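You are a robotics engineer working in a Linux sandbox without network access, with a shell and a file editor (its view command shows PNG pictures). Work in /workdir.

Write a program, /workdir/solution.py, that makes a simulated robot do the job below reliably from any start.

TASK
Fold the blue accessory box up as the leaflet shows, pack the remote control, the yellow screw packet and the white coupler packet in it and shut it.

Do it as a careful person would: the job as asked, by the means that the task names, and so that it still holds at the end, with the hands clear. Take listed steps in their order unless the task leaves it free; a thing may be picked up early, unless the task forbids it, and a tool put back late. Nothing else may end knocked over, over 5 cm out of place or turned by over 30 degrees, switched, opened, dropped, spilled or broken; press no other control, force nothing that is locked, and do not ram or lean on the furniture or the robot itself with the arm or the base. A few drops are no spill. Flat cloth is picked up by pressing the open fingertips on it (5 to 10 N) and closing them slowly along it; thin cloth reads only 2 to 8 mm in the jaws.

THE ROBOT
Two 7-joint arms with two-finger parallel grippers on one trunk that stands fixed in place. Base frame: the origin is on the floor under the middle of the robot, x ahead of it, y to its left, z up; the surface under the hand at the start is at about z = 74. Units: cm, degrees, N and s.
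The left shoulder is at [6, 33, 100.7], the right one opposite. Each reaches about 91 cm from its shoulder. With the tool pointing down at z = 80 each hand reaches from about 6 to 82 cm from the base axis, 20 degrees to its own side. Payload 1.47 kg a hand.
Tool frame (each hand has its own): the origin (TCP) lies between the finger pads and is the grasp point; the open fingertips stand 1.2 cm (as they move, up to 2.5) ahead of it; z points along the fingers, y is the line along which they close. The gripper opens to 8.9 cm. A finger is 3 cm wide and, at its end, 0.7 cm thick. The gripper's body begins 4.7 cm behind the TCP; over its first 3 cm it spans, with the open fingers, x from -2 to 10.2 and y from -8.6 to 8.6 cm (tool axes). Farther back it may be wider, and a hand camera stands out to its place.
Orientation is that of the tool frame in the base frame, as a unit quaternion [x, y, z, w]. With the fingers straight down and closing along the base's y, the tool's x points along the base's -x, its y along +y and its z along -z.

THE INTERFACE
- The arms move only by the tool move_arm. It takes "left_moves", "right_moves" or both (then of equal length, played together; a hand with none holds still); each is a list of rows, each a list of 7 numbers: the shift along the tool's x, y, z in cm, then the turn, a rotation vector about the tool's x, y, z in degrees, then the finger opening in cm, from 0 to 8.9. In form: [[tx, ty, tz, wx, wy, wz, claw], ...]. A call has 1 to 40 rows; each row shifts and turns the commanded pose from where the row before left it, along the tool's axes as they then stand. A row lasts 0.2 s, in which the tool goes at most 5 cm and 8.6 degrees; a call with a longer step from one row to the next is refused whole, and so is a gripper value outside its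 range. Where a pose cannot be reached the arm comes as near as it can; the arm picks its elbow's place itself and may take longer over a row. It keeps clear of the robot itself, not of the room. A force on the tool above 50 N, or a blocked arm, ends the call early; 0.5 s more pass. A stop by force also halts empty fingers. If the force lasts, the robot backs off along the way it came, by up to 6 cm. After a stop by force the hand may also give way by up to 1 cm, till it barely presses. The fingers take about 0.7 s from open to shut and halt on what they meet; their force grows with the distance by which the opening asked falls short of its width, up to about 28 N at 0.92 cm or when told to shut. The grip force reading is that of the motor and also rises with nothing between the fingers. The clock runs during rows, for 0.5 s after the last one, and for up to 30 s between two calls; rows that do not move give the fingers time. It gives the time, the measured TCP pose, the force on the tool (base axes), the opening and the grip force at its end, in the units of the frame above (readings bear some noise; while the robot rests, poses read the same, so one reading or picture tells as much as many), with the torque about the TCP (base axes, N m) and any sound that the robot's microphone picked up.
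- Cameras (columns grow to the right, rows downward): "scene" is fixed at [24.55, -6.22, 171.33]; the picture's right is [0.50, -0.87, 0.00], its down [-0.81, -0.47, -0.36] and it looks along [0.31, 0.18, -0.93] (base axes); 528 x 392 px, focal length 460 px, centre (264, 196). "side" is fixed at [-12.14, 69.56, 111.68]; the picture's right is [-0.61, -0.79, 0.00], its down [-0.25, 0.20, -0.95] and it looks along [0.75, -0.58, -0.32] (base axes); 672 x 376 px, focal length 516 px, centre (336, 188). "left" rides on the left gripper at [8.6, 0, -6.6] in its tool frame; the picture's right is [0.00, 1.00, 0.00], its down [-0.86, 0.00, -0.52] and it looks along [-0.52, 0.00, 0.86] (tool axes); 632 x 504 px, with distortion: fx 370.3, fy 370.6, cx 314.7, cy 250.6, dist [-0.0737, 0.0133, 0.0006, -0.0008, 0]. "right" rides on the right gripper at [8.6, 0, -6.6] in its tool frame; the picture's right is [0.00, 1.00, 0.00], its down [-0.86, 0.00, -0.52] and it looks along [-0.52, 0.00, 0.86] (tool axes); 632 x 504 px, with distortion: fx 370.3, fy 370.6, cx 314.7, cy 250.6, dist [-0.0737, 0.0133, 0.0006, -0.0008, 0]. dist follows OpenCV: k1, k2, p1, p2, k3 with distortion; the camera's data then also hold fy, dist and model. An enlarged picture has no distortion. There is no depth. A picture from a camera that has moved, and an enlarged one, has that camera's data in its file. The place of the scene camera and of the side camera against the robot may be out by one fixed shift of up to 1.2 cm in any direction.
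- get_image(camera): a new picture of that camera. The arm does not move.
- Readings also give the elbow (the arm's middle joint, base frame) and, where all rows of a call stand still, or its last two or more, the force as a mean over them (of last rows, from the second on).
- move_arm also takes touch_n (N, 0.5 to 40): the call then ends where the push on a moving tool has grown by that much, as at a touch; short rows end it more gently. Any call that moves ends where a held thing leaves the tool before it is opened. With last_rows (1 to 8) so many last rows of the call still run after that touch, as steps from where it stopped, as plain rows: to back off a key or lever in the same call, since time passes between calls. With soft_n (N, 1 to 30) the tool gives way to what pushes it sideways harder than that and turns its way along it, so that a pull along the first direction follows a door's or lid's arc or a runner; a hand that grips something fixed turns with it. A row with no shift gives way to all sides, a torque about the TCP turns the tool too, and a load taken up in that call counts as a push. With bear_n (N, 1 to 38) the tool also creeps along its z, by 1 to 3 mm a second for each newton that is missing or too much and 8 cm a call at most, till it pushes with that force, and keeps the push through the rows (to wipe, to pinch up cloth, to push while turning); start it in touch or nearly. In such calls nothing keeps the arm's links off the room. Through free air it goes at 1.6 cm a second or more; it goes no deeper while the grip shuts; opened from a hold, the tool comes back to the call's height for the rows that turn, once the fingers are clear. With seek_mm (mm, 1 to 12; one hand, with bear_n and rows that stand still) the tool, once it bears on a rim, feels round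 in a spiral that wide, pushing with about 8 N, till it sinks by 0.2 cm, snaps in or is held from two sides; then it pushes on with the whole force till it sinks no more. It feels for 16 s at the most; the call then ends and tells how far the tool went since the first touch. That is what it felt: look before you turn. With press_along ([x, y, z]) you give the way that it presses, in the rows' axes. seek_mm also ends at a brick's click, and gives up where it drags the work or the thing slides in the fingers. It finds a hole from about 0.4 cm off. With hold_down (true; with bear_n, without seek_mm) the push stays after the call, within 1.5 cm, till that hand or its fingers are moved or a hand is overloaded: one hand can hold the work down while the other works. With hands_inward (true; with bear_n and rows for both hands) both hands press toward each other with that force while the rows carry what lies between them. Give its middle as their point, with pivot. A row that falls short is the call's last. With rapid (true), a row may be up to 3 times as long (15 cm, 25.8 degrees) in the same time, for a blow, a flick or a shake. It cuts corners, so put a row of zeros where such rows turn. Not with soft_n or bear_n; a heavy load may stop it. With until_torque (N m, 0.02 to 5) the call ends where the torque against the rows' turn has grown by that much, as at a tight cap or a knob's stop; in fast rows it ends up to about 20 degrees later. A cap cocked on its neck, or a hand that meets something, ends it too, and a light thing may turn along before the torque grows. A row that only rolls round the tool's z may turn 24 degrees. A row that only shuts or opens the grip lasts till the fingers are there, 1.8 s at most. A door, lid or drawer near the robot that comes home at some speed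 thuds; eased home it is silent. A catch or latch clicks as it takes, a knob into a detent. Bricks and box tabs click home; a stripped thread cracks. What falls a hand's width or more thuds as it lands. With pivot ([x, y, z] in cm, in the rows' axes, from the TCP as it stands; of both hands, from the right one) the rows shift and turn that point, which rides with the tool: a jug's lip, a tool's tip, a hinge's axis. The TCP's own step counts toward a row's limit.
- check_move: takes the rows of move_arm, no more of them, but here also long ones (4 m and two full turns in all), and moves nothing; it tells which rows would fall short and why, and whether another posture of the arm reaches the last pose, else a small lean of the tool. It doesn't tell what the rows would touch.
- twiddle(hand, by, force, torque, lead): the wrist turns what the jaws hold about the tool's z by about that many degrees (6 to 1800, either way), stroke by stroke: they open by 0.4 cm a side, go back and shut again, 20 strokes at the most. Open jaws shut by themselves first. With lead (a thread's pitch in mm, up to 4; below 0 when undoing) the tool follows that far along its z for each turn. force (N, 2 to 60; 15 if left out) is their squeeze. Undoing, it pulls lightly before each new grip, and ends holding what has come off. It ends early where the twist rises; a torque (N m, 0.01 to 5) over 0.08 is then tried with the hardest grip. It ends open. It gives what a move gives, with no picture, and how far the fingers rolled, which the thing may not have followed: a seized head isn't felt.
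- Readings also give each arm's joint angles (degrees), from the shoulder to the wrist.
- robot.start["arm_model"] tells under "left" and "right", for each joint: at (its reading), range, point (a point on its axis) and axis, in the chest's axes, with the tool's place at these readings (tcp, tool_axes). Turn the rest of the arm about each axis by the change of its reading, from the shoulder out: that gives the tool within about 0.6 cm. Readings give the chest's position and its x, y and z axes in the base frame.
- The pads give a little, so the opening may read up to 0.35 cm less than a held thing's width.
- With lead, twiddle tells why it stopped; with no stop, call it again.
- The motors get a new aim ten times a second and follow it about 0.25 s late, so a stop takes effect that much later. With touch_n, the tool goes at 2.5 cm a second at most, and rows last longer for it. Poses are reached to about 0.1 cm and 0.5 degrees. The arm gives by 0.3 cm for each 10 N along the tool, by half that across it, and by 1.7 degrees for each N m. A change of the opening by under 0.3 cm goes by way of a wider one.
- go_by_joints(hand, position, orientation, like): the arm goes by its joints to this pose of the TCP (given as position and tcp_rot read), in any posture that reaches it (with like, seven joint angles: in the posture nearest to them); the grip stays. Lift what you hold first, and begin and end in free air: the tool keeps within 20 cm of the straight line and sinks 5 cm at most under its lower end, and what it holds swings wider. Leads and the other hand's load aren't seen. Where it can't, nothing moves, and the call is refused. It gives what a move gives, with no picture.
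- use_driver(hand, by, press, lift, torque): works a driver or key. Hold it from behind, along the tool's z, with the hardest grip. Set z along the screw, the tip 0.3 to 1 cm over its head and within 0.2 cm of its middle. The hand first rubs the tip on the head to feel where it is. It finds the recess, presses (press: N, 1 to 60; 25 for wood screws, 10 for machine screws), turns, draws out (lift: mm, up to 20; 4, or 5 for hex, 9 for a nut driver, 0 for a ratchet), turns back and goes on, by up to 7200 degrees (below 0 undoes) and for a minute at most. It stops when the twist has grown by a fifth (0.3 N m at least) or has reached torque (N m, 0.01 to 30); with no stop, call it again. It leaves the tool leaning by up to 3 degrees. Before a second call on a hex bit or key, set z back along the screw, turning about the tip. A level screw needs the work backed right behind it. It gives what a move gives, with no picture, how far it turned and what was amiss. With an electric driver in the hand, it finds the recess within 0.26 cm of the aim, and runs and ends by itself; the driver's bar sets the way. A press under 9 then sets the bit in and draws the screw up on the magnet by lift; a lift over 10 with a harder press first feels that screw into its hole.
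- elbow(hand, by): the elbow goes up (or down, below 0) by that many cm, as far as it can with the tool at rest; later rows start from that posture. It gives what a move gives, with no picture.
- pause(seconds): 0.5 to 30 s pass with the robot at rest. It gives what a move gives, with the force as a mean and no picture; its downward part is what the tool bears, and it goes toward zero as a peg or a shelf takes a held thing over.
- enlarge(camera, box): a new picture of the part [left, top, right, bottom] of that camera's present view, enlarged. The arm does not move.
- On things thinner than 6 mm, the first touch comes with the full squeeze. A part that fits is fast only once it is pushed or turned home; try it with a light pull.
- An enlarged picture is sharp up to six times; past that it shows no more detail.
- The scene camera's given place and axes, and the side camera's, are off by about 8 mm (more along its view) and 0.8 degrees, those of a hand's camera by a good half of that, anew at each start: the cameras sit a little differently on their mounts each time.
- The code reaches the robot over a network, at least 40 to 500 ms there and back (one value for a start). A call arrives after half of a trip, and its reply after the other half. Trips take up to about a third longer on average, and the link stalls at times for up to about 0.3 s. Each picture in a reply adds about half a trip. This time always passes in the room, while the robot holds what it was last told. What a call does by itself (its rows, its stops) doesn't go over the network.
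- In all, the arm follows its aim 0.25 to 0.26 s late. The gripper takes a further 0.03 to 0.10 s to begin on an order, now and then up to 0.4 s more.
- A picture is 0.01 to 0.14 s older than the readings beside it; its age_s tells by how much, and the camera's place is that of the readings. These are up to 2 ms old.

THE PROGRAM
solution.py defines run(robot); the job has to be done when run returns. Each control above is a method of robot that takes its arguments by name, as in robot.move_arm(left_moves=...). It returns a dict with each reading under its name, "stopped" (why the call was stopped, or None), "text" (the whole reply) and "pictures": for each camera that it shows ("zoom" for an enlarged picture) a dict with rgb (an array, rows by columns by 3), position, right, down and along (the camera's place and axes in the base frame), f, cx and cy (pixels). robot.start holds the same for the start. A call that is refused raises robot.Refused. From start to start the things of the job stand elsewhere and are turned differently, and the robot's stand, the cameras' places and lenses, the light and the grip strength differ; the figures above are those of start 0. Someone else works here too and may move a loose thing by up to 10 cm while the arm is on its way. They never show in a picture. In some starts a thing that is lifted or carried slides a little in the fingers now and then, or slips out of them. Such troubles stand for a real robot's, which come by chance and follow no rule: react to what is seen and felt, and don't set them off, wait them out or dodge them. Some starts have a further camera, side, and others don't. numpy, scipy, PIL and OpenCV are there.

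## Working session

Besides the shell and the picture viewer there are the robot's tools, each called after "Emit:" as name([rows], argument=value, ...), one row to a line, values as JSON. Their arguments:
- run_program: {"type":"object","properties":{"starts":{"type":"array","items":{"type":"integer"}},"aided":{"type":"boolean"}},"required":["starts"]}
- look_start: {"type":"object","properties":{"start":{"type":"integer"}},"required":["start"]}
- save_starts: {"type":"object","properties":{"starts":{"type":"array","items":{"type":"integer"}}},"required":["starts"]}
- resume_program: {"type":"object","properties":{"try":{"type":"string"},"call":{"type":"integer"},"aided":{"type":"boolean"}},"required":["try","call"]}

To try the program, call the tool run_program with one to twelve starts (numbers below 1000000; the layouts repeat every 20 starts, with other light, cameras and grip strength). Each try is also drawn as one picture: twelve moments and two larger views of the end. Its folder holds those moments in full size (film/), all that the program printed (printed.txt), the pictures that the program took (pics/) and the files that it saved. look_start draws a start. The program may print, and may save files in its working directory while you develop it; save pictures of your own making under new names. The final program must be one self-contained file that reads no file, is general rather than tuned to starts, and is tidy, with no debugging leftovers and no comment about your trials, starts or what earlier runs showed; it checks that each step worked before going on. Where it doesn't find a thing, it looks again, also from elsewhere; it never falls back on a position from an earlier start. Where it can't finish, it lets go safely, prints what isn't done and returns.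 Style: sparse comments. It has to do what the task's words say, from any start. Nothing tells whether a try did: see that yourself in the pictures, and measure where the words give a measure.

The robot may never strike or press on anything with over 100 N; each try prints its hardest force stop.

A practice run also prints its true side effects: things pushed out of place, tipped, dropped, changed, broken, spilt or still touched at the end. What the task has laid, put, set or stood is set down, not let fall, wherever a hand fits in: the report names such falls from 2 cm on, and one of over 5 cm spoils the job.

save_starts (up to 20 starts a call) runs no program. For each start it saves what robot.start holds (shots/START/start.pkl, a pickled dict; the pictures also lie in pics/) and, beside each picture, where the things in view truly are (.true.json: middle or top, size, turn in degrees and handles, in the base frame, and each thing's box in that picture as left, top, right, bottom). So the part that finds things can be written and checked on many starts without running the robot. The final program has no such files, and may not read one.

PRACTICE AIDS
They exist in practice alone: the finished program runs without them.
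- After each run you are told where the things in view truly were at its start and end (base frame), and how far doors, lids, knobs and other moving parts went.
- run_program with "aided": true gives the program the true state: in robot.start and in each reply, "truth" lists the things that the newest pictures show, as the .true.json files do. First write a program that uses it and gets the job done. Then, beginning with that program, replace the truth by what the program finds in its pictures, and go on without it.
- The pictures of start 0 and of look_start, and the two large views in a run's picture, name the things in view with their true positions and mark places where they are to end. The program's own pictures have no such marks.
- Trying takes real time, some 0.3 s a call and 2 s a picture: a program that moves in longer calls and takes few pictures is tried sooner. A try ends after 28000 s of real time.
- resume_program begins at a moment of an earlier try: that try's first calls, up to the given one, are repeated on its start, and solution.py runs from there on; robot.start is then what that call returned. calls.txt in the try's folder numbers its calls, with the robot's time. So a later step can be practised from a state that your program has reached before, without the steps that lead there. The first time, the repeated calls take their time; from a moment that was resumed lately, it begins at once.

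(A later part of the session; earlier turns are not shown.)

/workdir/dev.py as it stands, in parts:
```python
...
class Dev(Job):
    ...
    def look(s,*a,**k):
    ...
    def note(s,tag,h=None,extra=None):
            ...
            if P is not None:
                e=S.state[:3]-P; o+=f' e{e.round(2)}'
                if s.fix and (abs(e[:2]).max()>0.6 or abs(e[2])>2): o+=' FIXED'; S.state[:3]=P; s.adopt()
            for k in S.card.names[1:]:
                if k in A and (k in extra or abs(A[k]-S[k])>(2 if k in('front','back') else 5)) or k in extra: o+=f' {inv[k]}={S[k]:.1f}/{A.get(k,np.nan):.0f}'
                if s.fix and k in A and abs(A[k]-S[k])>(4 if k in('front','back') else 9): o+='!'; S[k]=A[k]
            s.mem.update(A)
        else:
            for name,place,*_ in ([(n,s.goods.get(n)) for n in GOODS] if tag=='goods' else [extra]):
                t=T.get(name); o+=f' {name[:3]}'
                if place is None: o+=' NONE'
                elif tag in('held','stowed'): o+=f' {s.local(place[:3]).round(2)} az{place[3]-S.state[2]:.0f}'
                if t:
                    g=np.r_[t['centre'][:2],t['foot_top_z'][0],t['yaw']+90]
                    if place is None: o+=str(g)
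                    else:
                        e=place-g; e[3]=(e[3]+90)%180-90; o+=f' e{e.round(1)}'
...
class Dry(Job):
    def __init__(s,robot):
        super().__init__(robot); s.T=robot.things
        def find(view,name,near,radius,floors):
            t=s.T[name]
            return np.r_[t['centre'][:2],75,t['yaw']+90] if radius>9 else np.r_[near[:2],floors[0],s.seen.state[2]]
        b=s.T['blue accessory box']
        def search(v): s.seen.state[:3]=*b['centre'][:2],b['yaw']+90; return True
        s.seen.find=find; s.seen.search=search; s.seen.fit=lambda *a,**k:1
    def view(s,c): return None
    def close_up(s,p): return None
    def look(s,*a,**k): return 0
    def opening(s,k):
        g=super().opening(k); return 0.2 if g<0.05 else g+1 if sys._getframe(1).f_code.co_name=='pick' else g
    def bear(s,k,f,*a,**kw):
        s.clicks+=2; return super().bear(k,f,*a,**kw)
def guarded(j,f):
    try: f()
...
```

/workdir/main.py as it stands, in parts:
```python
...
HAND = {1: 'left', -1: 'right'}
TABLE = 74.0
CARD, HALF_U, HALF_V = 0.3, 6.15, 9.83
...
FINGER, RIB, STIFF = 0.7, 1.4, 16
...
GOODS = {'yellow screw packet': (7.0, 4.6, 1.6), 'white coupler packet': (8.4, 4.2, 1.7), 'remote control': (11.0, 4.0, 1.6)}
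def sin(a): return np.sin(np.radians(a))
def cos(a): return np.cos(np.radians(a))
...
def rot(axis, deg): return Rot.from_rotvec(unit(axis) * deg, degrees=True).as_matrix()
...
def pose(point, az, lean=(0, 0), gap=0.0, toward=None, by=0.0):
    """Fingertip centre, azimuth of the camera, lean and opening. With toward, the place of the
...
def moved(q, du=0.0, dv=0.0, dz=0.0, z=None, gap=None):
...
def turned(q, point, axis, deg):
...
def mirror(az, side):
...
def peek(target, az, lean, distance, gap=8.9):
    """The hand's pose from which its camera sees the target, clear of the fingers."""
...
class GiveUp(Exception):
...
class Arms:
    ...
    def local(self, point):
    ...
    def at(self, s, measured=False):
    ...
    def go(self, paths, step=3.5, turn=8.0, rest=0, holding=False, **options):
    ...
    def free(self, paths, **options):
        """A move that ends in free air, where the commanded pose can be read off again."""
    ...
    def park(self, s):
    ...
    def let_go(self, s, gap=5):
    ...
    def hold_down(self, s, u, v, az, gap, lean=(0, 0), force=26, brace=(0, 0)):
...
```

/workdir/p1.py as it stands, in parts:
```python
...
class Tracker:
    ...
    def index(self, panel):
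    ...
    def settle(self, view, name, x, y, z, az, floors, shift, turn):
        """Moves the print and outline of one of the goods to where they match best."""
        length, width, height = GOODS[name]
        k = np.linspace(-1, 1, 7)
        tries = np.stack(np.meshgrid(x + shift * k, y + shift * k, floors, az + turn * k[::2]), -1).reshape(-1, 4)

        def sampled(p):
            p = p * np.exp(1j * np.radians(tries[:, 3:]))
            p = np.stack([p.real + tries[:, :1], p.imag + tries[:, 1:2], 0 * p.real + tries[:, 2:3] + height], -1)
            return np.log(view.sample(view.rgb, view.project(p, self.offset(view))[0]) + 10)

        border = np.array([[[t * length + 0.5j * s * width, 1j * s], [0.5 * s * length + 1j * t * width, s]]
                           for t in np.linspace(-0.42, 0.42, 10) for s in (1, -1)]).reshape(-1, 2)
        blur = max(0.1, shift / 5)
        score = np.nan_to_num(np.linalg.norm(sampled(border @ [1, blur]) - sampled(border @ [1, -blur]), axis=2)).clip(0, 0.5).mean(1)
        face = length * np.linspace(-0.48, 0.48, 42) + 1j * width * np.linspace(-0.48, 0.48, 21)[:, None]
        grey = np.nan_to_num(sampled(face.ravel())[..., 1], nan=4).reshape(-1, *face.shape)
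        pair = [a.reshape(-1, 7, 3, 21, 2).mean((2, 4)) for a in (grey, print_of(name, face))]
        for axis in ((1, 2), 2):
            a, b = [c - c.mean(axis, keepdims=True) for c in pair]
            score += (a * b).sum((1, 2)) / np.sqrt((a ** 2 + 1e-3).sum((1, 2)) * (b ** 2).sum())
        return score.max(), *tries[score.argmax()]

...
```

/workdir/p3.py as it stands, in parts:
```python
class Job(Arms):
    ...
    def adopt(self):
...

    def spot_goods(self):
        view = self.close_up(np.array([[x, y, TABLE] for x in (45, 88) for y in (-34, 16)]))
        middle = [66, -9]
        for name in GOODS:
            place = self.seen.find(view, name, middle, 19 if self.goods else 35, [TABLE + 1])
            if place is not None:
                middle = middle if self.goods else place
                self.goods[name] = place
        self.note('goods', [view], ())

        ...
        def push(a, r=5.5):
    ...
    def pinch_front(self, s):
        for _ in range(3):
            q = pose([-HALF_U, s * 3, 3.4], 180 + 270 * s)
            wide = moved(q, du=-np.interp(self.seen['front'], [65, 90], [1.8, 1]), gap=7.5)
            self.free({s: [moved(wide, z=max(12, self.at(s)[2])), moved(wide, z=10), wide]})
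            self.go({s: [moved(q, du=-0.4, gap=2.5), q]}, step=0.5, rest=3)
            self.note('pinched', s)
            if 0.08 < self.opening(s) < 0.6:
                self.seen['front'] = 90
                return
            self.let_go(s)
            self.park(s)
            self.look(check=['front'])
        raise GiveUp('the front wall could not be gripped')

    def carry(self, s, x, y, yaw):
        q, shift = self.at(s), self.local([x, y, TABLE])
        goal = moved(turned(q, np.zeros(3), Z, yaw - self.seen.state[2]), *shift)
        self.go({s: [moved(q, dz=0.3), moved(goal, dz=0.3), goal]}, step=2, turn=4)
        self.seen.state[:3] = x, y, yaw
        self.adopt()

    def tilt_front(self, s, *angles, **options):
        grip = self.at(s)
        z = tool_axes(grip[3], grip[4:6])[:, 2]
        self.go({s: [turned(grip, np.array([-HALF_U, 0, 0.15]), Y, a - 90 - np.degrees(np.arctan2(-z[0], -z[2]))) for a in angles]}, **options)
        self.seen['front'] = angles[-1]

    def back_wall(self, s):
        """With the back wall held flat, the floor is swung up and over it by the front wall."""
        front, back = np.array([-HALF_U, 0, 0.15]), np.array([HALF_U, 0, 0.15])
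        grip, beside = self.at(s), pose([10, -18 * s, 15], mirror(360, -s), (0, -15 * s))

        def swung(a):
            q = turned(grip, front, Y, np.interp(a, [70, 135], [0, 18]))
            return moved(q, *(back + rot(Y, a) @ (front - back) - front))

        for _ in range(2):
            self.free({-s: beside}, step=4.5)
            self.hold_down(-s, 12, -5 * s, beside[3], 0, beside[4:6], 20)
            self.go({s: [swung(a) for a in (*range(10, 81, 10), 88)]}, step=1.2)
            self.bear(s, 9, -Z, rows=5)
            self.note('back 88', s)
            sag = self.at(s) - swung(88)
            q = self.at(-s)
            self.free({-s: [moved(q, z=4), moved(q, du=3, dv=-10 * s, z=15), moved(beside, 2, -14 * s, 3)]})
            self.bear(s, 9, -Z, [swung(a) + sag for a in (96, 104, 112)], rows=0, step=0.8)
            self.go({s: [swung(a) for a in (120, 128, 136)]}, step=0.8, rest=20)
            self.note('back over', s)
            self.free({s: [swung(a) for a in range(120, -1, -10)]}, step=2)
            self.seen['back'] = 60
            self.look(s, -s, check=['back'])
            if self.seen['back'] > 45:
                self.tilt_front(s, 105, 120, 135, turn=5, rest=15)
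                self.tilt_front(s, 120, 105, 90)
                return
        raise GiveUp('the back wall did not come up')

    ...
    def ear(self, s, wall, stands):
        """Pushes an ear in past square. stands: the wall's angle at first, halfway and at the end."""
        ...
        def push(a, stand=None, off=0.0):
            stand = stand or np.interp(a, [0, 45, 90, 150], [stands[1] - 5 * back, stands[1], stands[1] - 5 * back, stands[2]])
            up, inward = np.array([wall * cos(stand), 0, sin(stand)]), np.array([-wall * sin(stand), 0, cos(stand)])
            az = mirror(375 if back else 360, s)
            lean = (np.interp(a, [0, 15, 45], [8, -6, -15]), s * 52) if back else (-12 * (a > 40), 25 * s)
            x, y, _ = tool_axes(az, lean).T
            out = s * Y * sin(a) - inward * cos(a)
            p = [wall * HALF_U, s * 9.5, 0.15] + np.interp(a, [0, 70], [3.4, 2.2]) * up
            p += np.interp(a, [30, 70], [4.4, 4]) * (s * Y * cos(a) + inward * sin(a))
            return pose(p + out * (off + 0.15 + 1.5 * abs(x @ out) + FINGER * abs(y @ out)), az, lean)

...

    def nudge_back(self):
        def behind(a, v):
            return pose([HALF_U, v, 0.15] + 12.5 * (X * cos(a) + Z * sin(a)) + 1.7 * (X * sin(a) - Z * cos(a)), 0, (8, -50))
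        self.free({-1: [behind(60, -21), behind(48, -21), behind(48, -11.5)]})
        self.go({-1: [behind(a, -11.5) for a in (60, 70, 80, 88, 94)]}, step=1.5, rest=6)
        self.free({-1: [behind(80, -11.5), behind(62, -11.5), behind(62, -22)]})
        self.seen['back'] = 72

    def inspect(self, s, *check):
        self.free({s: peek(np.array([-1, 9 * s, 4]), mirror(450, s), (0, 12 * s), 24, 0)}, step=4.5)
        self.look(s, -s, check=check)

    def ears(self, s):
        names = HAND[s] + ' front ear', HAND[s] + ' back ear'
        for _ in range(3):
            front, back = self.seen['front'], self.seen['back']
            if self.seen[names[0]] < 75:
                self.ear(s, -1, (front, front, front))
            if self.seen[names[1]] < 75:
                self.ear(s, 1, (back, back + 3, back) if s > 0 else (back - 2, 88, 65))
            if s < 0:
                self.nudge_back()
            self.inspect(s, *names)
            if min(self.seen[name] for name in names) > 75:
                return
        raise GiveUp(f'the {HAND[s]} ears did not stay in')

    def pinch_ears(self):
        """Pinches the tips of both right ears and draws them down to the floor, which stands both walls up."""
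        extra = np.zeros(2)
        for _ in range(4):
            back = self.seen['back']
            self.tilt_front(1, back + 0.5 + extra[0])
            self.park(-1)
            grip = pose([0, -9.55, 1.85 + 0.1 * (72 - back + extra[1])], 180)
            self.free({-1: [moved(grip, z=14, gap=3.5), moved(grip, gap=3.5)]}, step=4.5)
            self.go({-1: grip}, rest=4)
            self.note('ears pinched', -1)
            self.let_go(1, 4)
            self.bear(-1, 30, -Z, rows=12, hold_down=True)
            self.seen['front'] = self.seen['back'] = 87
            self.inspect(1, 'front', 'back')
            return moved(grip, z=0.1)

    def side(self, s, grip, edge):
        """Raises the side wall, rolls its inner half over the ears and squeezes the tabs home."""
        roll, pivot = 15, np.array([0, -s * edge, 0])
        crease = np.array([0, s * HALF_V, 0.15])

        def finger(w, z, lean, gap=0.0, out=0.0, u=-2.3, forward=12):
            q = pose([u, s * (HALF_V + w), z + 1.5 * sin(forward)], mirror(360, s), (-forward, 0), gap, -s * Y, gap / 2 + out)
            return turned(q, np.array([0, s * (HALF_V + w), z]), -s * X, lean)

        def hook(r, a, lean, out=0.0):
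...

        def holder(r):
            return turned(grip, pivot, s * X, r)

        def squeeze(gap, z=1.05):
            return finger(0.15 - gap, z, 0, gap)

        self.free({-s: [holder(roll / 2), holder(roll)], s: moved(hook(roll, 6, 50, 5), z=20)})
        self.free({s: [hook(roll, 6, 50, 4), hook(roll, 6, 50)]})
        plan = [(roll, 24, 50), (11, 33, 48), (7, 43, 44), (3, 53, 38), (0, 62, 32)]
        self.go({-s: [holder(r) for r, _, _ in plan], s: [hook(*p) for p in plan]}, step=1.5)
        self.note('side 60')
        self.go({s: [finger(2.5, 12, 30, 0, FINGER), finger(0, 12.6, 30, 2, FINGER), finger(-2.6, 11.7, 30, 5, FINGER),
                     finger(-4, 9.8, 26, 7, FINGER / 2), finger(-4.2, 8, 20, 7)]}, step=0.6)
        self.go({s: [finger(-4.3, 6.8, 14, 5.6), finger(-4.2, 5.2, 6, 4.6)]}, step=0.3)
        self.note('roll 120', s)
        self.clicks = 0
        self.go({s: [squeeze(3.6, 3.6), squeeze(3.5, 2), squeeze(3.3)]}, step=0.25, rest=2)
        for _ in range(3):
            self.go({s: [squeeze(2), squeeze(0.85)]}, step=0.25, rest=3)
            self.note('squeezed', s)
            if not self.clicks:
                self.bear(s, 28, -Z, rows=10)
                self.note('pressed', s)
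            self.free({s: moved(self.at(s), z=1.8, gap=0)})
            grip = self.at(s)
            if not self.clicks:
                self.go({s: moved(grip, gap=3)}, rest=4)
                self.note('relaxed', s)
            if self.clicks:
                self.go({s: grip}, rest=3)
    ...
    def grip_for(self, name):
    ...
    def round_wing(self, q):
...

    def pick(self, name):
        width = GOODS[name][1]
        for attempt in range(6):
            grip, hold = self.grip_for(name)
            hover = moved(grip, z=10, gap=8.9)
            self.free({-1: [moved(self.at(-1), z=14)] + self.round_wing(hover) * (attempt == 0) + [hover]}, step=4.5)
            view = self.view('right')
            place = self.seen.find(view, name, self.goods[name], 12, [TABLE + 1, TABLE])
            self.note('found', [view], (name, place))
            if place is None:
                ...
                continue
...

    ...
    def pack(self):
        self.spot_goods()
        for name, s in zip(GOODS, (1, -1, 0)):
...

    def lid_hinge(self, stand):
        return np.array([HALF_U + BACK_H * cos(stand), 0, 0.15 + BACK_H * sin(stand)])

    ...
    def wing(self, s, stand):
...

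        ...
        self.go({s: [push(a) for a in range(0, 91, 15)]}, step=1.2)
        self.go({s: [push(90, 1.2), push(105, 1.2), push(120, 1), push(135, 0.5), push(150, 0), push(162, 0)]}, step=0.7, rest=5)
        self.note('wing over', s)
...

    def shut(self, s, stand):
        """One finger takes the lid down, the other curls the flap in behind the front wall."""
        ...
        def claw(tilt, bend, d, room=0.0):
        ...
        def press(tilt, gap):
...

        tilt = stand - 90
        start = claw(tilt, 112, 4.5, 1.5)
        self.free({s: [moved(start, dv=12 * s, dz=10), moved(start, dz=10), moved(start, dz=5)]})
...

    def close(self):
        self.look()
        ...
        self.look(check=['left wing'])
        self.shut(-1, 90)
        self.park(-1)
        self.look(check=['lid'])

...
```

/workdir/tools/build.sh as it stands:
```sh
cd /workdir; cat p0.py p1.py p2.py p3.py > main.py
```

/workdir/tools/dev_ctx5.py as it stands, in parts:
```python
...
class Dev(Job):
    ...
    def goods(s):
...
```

```bash
cd /workdir && python - <<'E'
s=open('p3.py').read()
def rep(a,b,n=1):
    global s
    assert s.count(a)>=1,a
    s=s.replace(a,b)
def between(a,b,new):
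    global s
    i=s.index(a); j=s.index(b,i); s=s[:i]+new+s[j:]

between("    def spot_goods","    def pry",'''    def spot_goods(self, names):
        view = self.close_up(np.array([[x, y, TABLE] for x in (35, 88) for y in (-34, 22)]))
        for name in names:
            self.goods.pop(name, None)
            place = self.seen.find(view, name, (62, -6), 36, [TABLE + 1])
            if place is not None:
                self.goods[name] = place
        self.note('goods', [view], names)

''')
rep('''                self.seen['front'] = 90
                return
''','''                self.seen['front'] = 90
                return self.land(s)
''')
between("    def carry","    def tilt_front",'''    def land(self, s):
        """Stands the held box on the table, wherever it now sits in the fingers."""
        q = self.at(s)
        self.go({s: moved(q, z=self.at(s, True)[2] + 0.3)}, rest=2)
        self.go({s: moved(q, dz=-2)}, step=0.15, touch_n=7)
        self.go({s: moved(q, z=self.at(s, True)[2])}, rest=1)
        self.note('landed', s)

    def carry(self, s, x, y, yaw):
        q, shift = self.at(s), self.local([x, y, TABLE])
        goal = moved(turned(q, np.zeros(3), Z, yaw - self.seen.state[2]), *shift)
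        self.go({s: [moved(q, dz=0.3), moved(goal, dz=0.3), goal]}, step=2, turn=4)
        self.seen.state[:3] = x, y, yaw
        self.adopt()
        self.land(s)

''')
between("        def swung(a):","        raise GiveUp('the back wall",'''        def swung(a, tilt=None):
            q = turned(grip, front, Y, np.interp(a, [70, 135], [0, 22]) if tilt is None else tilt)
            return moved(q, *(back + rot(Y, a) @ (front - back) - front))

        for _ in range(2):
            grip = self.at(s)
            self.free({-s: beside}, step=4.5)
            self.hold_down(-s, 12, -5 * s, beside[3], 0, beside[4:6], 20)
            self.go({s: [swung(a) for a in (*range(10, 81, 10), 88)]}, step=1.2)
            self.bear(s, 9, -Z, rows=5)
            self.note('back 88', s)
            sag = self.at(s) - swung(88)
            q = self.at(-s)
            self.free({-s: [moved(q, z=4), moved(q, du=3, dv=-10 * s, z=15), moved(beside, 2, -14 * s, 3)]})
            self.bear(s, 9, -Z, [swung(a) + sag for a in (96, 104, 112)], rows=0, step=0.8)
            self.note('back 112', s)
            rise = max(0, sag[2])
            self.go({s: [moved(swung(a), dz=rise) for a in (120, 128, 136)]}, step=0.8, rest=20)
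            self.note('back over', s)
            # On the way back the floor hangs free and is swung ahead, so that it lands on its underside.
            for way in (((124, 15), (112, 6), (100, -6), (88, -16)), ((75, -20), (60, -16), (45, -8), (30, 0), (15, 0), (0, 0))):
                self.free({s: [moved(swung(a, tilt), dz=rise + 1.2 * sin(a)) for a, tilt in way]}, step=2)
                self.note('back home', s)
            self.land(s)
            self.seen['back'] = 60
            self.look(s, -s, check=['back'])
            if self.seen['back'] > 45:
                self.tilt_front(s, 105, 120, 135, turn=5, rest=15)
                self.tilt_front(s, 120, 105, 90)
                return
''')
rep("grip, beside = self.at(s), pose([10, -18 * s, 15], mirror(360, -s), (0, -15 * s))","beside = pose([10, -18 * s, 15], mirror(360, -s), (0, -15 * s))")
rep("(np.interp(a, [0, 15, 45], [8, -6, -15]), s * 52)","(np.interp(a, [0, 15, 45], [0, -8, -15]), s * 52)")
rep("np.interp(a, [0, 70], [3.4, 2.2]) * up","np.interp(a, [0, 70], [3.4 + 1.8 * back, 2.2]) * up")
between("    def nudge_back","    def inspect",'''    def nudge_back(self):
        """Lifts the back wall by the lid; it stays as far up as its crease lets it."""
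        def behind(a, v=-11.5):
            return pose([HALF_U, v, 0.15] + 12.5 * (X * cos(a) + Z * sin(a)) + 1.7 * (X * sin(a) - Z * cos(a)), 0, (8, -50))
        self.free({-1: [behind(60, -21), behind(48, -21), behind(48)]})
        self.go({-1: [behind(a) for a in (60, 70, 80, 88, 94)]}, step=1.5, rest=6)
        self.note('nudged', -1)
        self.free({-1: [behind(84), behind(72), behind(62), behind(62, -22)]}, step=1)
        self.note('nudge off', -1)
        self.seen['back'] = 72

''')
between("    def ears(self","    def side(",'''    def ears(self, s):
        names = HAND[s] + ' front ear', HAND[s] + ' back ear'
        for _ in range(3):
            front, back = self.seen['front'], self.seen['back']
            if self.seen[names[0]] < 75:
                self.ear(s, -1, (front, front, front))
            if self.seen[names[1]] < 75:
                if s < 0:
                    self.nudge_back()
                self.ear(s, 1, (back, back + 3, back) if s > 0 else (65, 88, 65))
            if s < 0:
                self.nudge_back()
            self.inspect(s, *names)
            if min(self.seen[name] for name in names) > 75:
                return
        raise GiveUp(f'the {HAND[s]} ears did not stay in')

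    def pinch_ears(self):
        """Pinches the tips of both right ears and draws them down to the floor, which stands both walls up."""
        for _ in range(4):
            back = self.seen['back']
            corner = (rot(Y, 90 - back) @ [-5.63, 0, 0.43])[2] + 0.15
            self.park(-1)
            if self.light:
                grip = pose([0.5, -9.55, corner + 0.2], 180, gap=0.06)
            else:
                self.tilt_front(1, back + 4.5)
                grip = pose([0.35, -9.55, corner - 0.35], 180)
            self.free({-1: [moved(grip, z=14, gap=3.5), moved(grip, gap=3.5)]}, step=4.5)
            self.note('ears open', -1)
            self.go({-1: grip}, rest=6)
            self.note('ears pinched', -1)
            if self.light:
                for k in (0.5, 1):
                    self.go({-1: moved(grip, du=-0.5 * k, dz=-k * (grip[2] - 0.3))}, step=0.2, rest=2)
                    self.note('drag')
                self.let_go(1, 4)
                self.note('L off', -1)
                self.go({-1: moved(self.at(-1), z=0.5)}, rest=2)
            else:
                self.let_go(1, 4)
                self.note('L off', -1)
                self.go({-1: moved(grip, du=-0.35, z=0.1)}, step=0.2, rest=2)
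            self.note('upright', -1)
            self.seen['front'] = self.seen['back'] = 88
            self.inspect(1, 'front', 'back')
            return self.at(-1)

''')
rep("self.bear(s, 28, -Z, rows=10)","self.go({s: moved(squeeze(0.85), dz=-0.9)}, step=0.15, rest=3)")
rep("""        self.free({s: [hook(roll, 6, 50, 4), hook(roll, 6, 50)]})
""","""        self.free({s: [hook(roll, 6, 50, 4), hook(roll, 6, 50)]})
        self.note('rolled')
""")
between("    def pick(self","    def lid_hinge",'''    def search_for(self, name):
        self.park(-1)
        self.spot_goods([name])
        for spot in ((60, 2), (60, -20), (42, -8), (74, -10)):
            if name not in self.goods:
                self.free({-1: peek(self.local([*spot, TABLE]), 0, (-20, 0), 34)}, step=4.5)
                place = self.seen.find(self.view('right'), name, spot, 18, [TABLE + 1, TABLE])
                self.goods.update({} if place is None else {name: place})
        if name not in self.goods:
            raise GiveUp(f'the {name} was not found')

    def pick(self, name):
        width, near = GOODS[name][1], False
        for _ in range(8):
            if name not in self.goods:
                self.search_for(name)
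            hover = moved(self.grip_for(name)[0], z=10, gap=8.9)
            self.free({-1: [moved(self.at(-1), z=14)] + self.round_wing(hover) * (not near) + [hover]}, step=4.5)
            view, before = self.view('right'), self.goods.pop(name)
            place = self.seen.find(view, name, before, 13, [TABLE + 1, TABLE])
            self.note('found', [view], (name, place))
            near = place is not None
            if near:
                self.goods[name] = place
            if near and np.linalg.norm((place - before)[:2]) < 2.5:
                grip, hold = self.grip_for(name)
                self.free({-1: moved(grip, dz=2.5)})
                if self.go({-1: grip}, step=0.5, touch_n=12):
                    self.go({-1: moved(grip, gap=width - 1)}, rest=3)
                    self.note('gripped', -1)
                    if abs(self.opening(-1) - width) < 0.5:
                        return hold, 180 * round((place[3] - self.seen.state[2] - grip[3]) / 180)
                    self.free({-1: grip})
        raise GiveUp(f'the {name} could not be picked up')

    def slid(self, view, name, hold, flip):
        """How far along the box's depth the held thing's middle lies from the fingertips."""
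        tip, az = self.at(-1)[:3] - hold * Z, self.seen.state[2] + flip
        starts = [self.origin + self.axes @ (tip + du * X) for du in np.arange(-3, 3.1, 1.2)]
        floors = starts[0][2] + np.array([-0.8, 0])
        place = np.array(max(self.seen.settle(view, name, *p, az, floors, 0.6, 3) for p in starts)[1:])
        self.note('held', [view], (name, place, starts[0]))
        return self.local(place[:3])[0] - tip[0]

    def set_down(self, name, s):
        """Lays one of the goods along the box's depth; packets are pushed aside to make room in the middle."""
        width, v = GOODS[name][1], 2.4 * s
        hold, flip = self.pick(name)
        spot = pose([0.35, v, CARD + hold], 0, (-25, 0), width - 1)
        self.go({-1: self.round_wing(self.at(-1))[::-1] + [moved(spot, du=-1, z=13)]}, holding=True)
        for _ in range(3):
            if not (self.holds(width) and self.go({-1: moved(spot, du=-0.5, z=10.5)}, holding=True)):
                return
            view = self.view('right')
            self.look(views=[view])
            goal = moved(spot, du=np.clip(-self.slid(view, name, hold, flip), -3, 1))
            self.go({-1: moved(goal, z=10)}, holding=True)
            self.go({-1: moved(goal, dz=-0.4)}, step=0.4, touch_n=6, holding=True)
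            self.note('down', -1)
            if self.at(-1)[2] < 5.5:
                break
        if self.holds(width):
            loose = moved(self.at(-1), dz=0.1, gap=width + 0.6)
            self.free({-1: [loose, moved(loose, dz=2.7)]}, step=1)
            if s:
                start = pose([0.35, v - s * (width / 2 + FINGER + 0.6), 1.4], 0, (-25, 0))
                end = pose([0.35, s * (7.7 - width - FINGER), 1.4], 0, (-25, 0))
                self.free({-1: [moved(start, z=4), start, end, moved(end, dv=-0.5 * s)]}, step=1.5)

    def holds(self, width):
        return abs(self.opening(-1) - width) < 0.6

    def packed(self, name):
        q = moved(self.at(-1), z=14)
        self.free({-1: [q] + self.round_wing(q)[::-1] * int(q[0] > 4) + [pose([-3, -2, 13], 0, (-25, 0), 8.9)]})
        view = self.view('right')
        place = self.seen.find(view, name, self.origin, 9, [TABLE + CARD, TABLE + CARD + 1.6])
        self.note('stowed', [view], (name, place))
        return place is not None and (abs(self.local(place[:3])[:2]) < [4, 7.5]).all()

    def pack(self):
        self.spot_goods(GOODS)
        for name, s in zip(GOODS, (1, -1, 0)):
            for _ in range(4):
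                self.set_down(name, s)
                if self.packed(name):
                    break
                del self.goods[name]
            else:
                raise GiveUp(f'the {name} did not get into the box')
        self.park(-1)

''')
rep("self.spot_goods()","self.spot_goods(GOODS)")
rep("push(150, 0), push(162, 0)]","push(150, 0), push(165, 0)]")
between("        tilt = stand - 90\n","    def close(",'''        stop = pose([HALF_U + 1.75, -7 * s, 5.6], mirror(360, -s), (8, -40 * s))
        self.free({-s: [moved(stop, du=2, dv=-16 * s, z=20), moved(stop, du=2, dv=-10 * s, z=10), moved(stop, du=2), stop]})
        self.note('backed', -s)
        tilt = min(self.seen['lid'], 46)
        start = claw(tilt, 112, 5.3, 1.5)
        self.free({s: [moved(start, dv=12 * s, dz=11), moved(start, dz=11), moved(start, dz=6)]})
        self.go({s: [start, claw(tilt, 112, 5.3)]}, step=1)
        for tilts in ((5, 13, 20, 26, 32, 38, 44), (50, 55), (59, 62), (66, 72)):
            path = [claw(a, np.interp(a, [20, 45, 62, 72], [112, bend, bend, 110]), np.interp(a, [58, 70], [5.3, 3.8])) for a in tilts if a > tilt]
            self.go({s: path or self.at(s)}, step=0.8)
            self.note('lid', s)
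        self.go({s: [press(a, 7) for a in (72, 78, 84, 89, 93)]}, step=0.8, rest=2)
        self.note('lid down', s)
        self.free({s: [moved(self.at(s), du=-0.5, dz=2), moved(self.at(s), du=-1, z=20)], -s: [moved(stop, du=1.5), moved(stop, du=2, dv=-10 * s, z=14)]})
        self.seen['lid'], self.seen['flap'] = 91, 88

''')
rep("def shut(self, s, stand):","def shut(self, s, stand, bend):")
rep('''        self.shut(-1, 90)
        self.park(-1)
''','''        self.shut(-1, 90, 120)
        self.park(-1)
        self.park(1)
''')
open('p3.py','w').write(s)
s=open('p1.py').read()
rep("grey = np.nan_to_num(sampled(face.ravel())[..., 1], nan=4).reshape(-1, *face.shape)","grey = sampled(face.ravel())[..., 1].reshape(-1, *face.shape)\n        grey[np.isnan(grey)] = np.nanmean(np.r_[grey.ravel(), 4])")
open('p1.py','w').write(s)
s=open('dev.py').read()
rep("for n in GOODS] if tag=='goods'","for n in extra] if tag=='goods'")
rep("s.seen.find=find;","s.light=True; s.slid=lambda *a:0; s.holds=lambda w:True; s.seen.find=find;")
rep("    def bear(s,k,f,*a,**kw):\n        s.clicks+=2; return super().bear(k,f,*a,**kw)\n","    def note(s,tag,*a): s.clicks+=tag=='pressed'\n    def land(s,k): pass\n")
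rep("return np.r_[t['centre'][:2],75,t['yaw']+90] if radius>9","return np.r_[t['centre'][:2],75,t['yaw']+90] if radius>10")
open('dev.py','w').write(s)
E
sh tools/build.sh; cat > solution.py <<'E'
import sys,os; sys.path.insert(0,'/workdir')
from dev import *
def run(robot):
    j=Dry(robot) if os.environ.get('FAKE') else Dev(robot)
    if not os.environ.get('FAKE'): j.light=[t for t in robot.start['truth'] if t['name']=='blue accessory box'][0]['yaw']+90<10
    guarded(j,j.work)
E
cat tools/dry.sh; time sh tools/dry.sh all 2>&1 | cut -c1-330
```

```text
export OMP_NUM_THREADS=1 OPENBLAS_NUM_THREADS=1; J6=${J6:--99} python3 /workdir/tools/fake.py "$@" 2>&1 | grep -v '^[1-9][0-9]* t[0-9]* $' | cut -c1-${W:-220}
0 t546 side:828 ljump25
1 t557 side:828 ljump25
2 t547 side:828 ljump25
4 t543 ear:736 ljump26
8 t551 front_wall:616 0.9 wrist/wrist
10 t546 ear:736 ljump28
11 t547 side:828 ljump25
12 t547 front_wall:616 1.0 wrist/wrist
14 t546 side:828 ljump25
15 t558 front_wall:616 1.1 wrist/wrist
16 t547 side:828 ljump25
17 t558 side:828 ljump25
18 t548 ear:736 ljump29; side:828 ljump25
19 t547 side:828 ljump25
real	1m18.693s
user	2m28.568s
sys	0m0.738s
```

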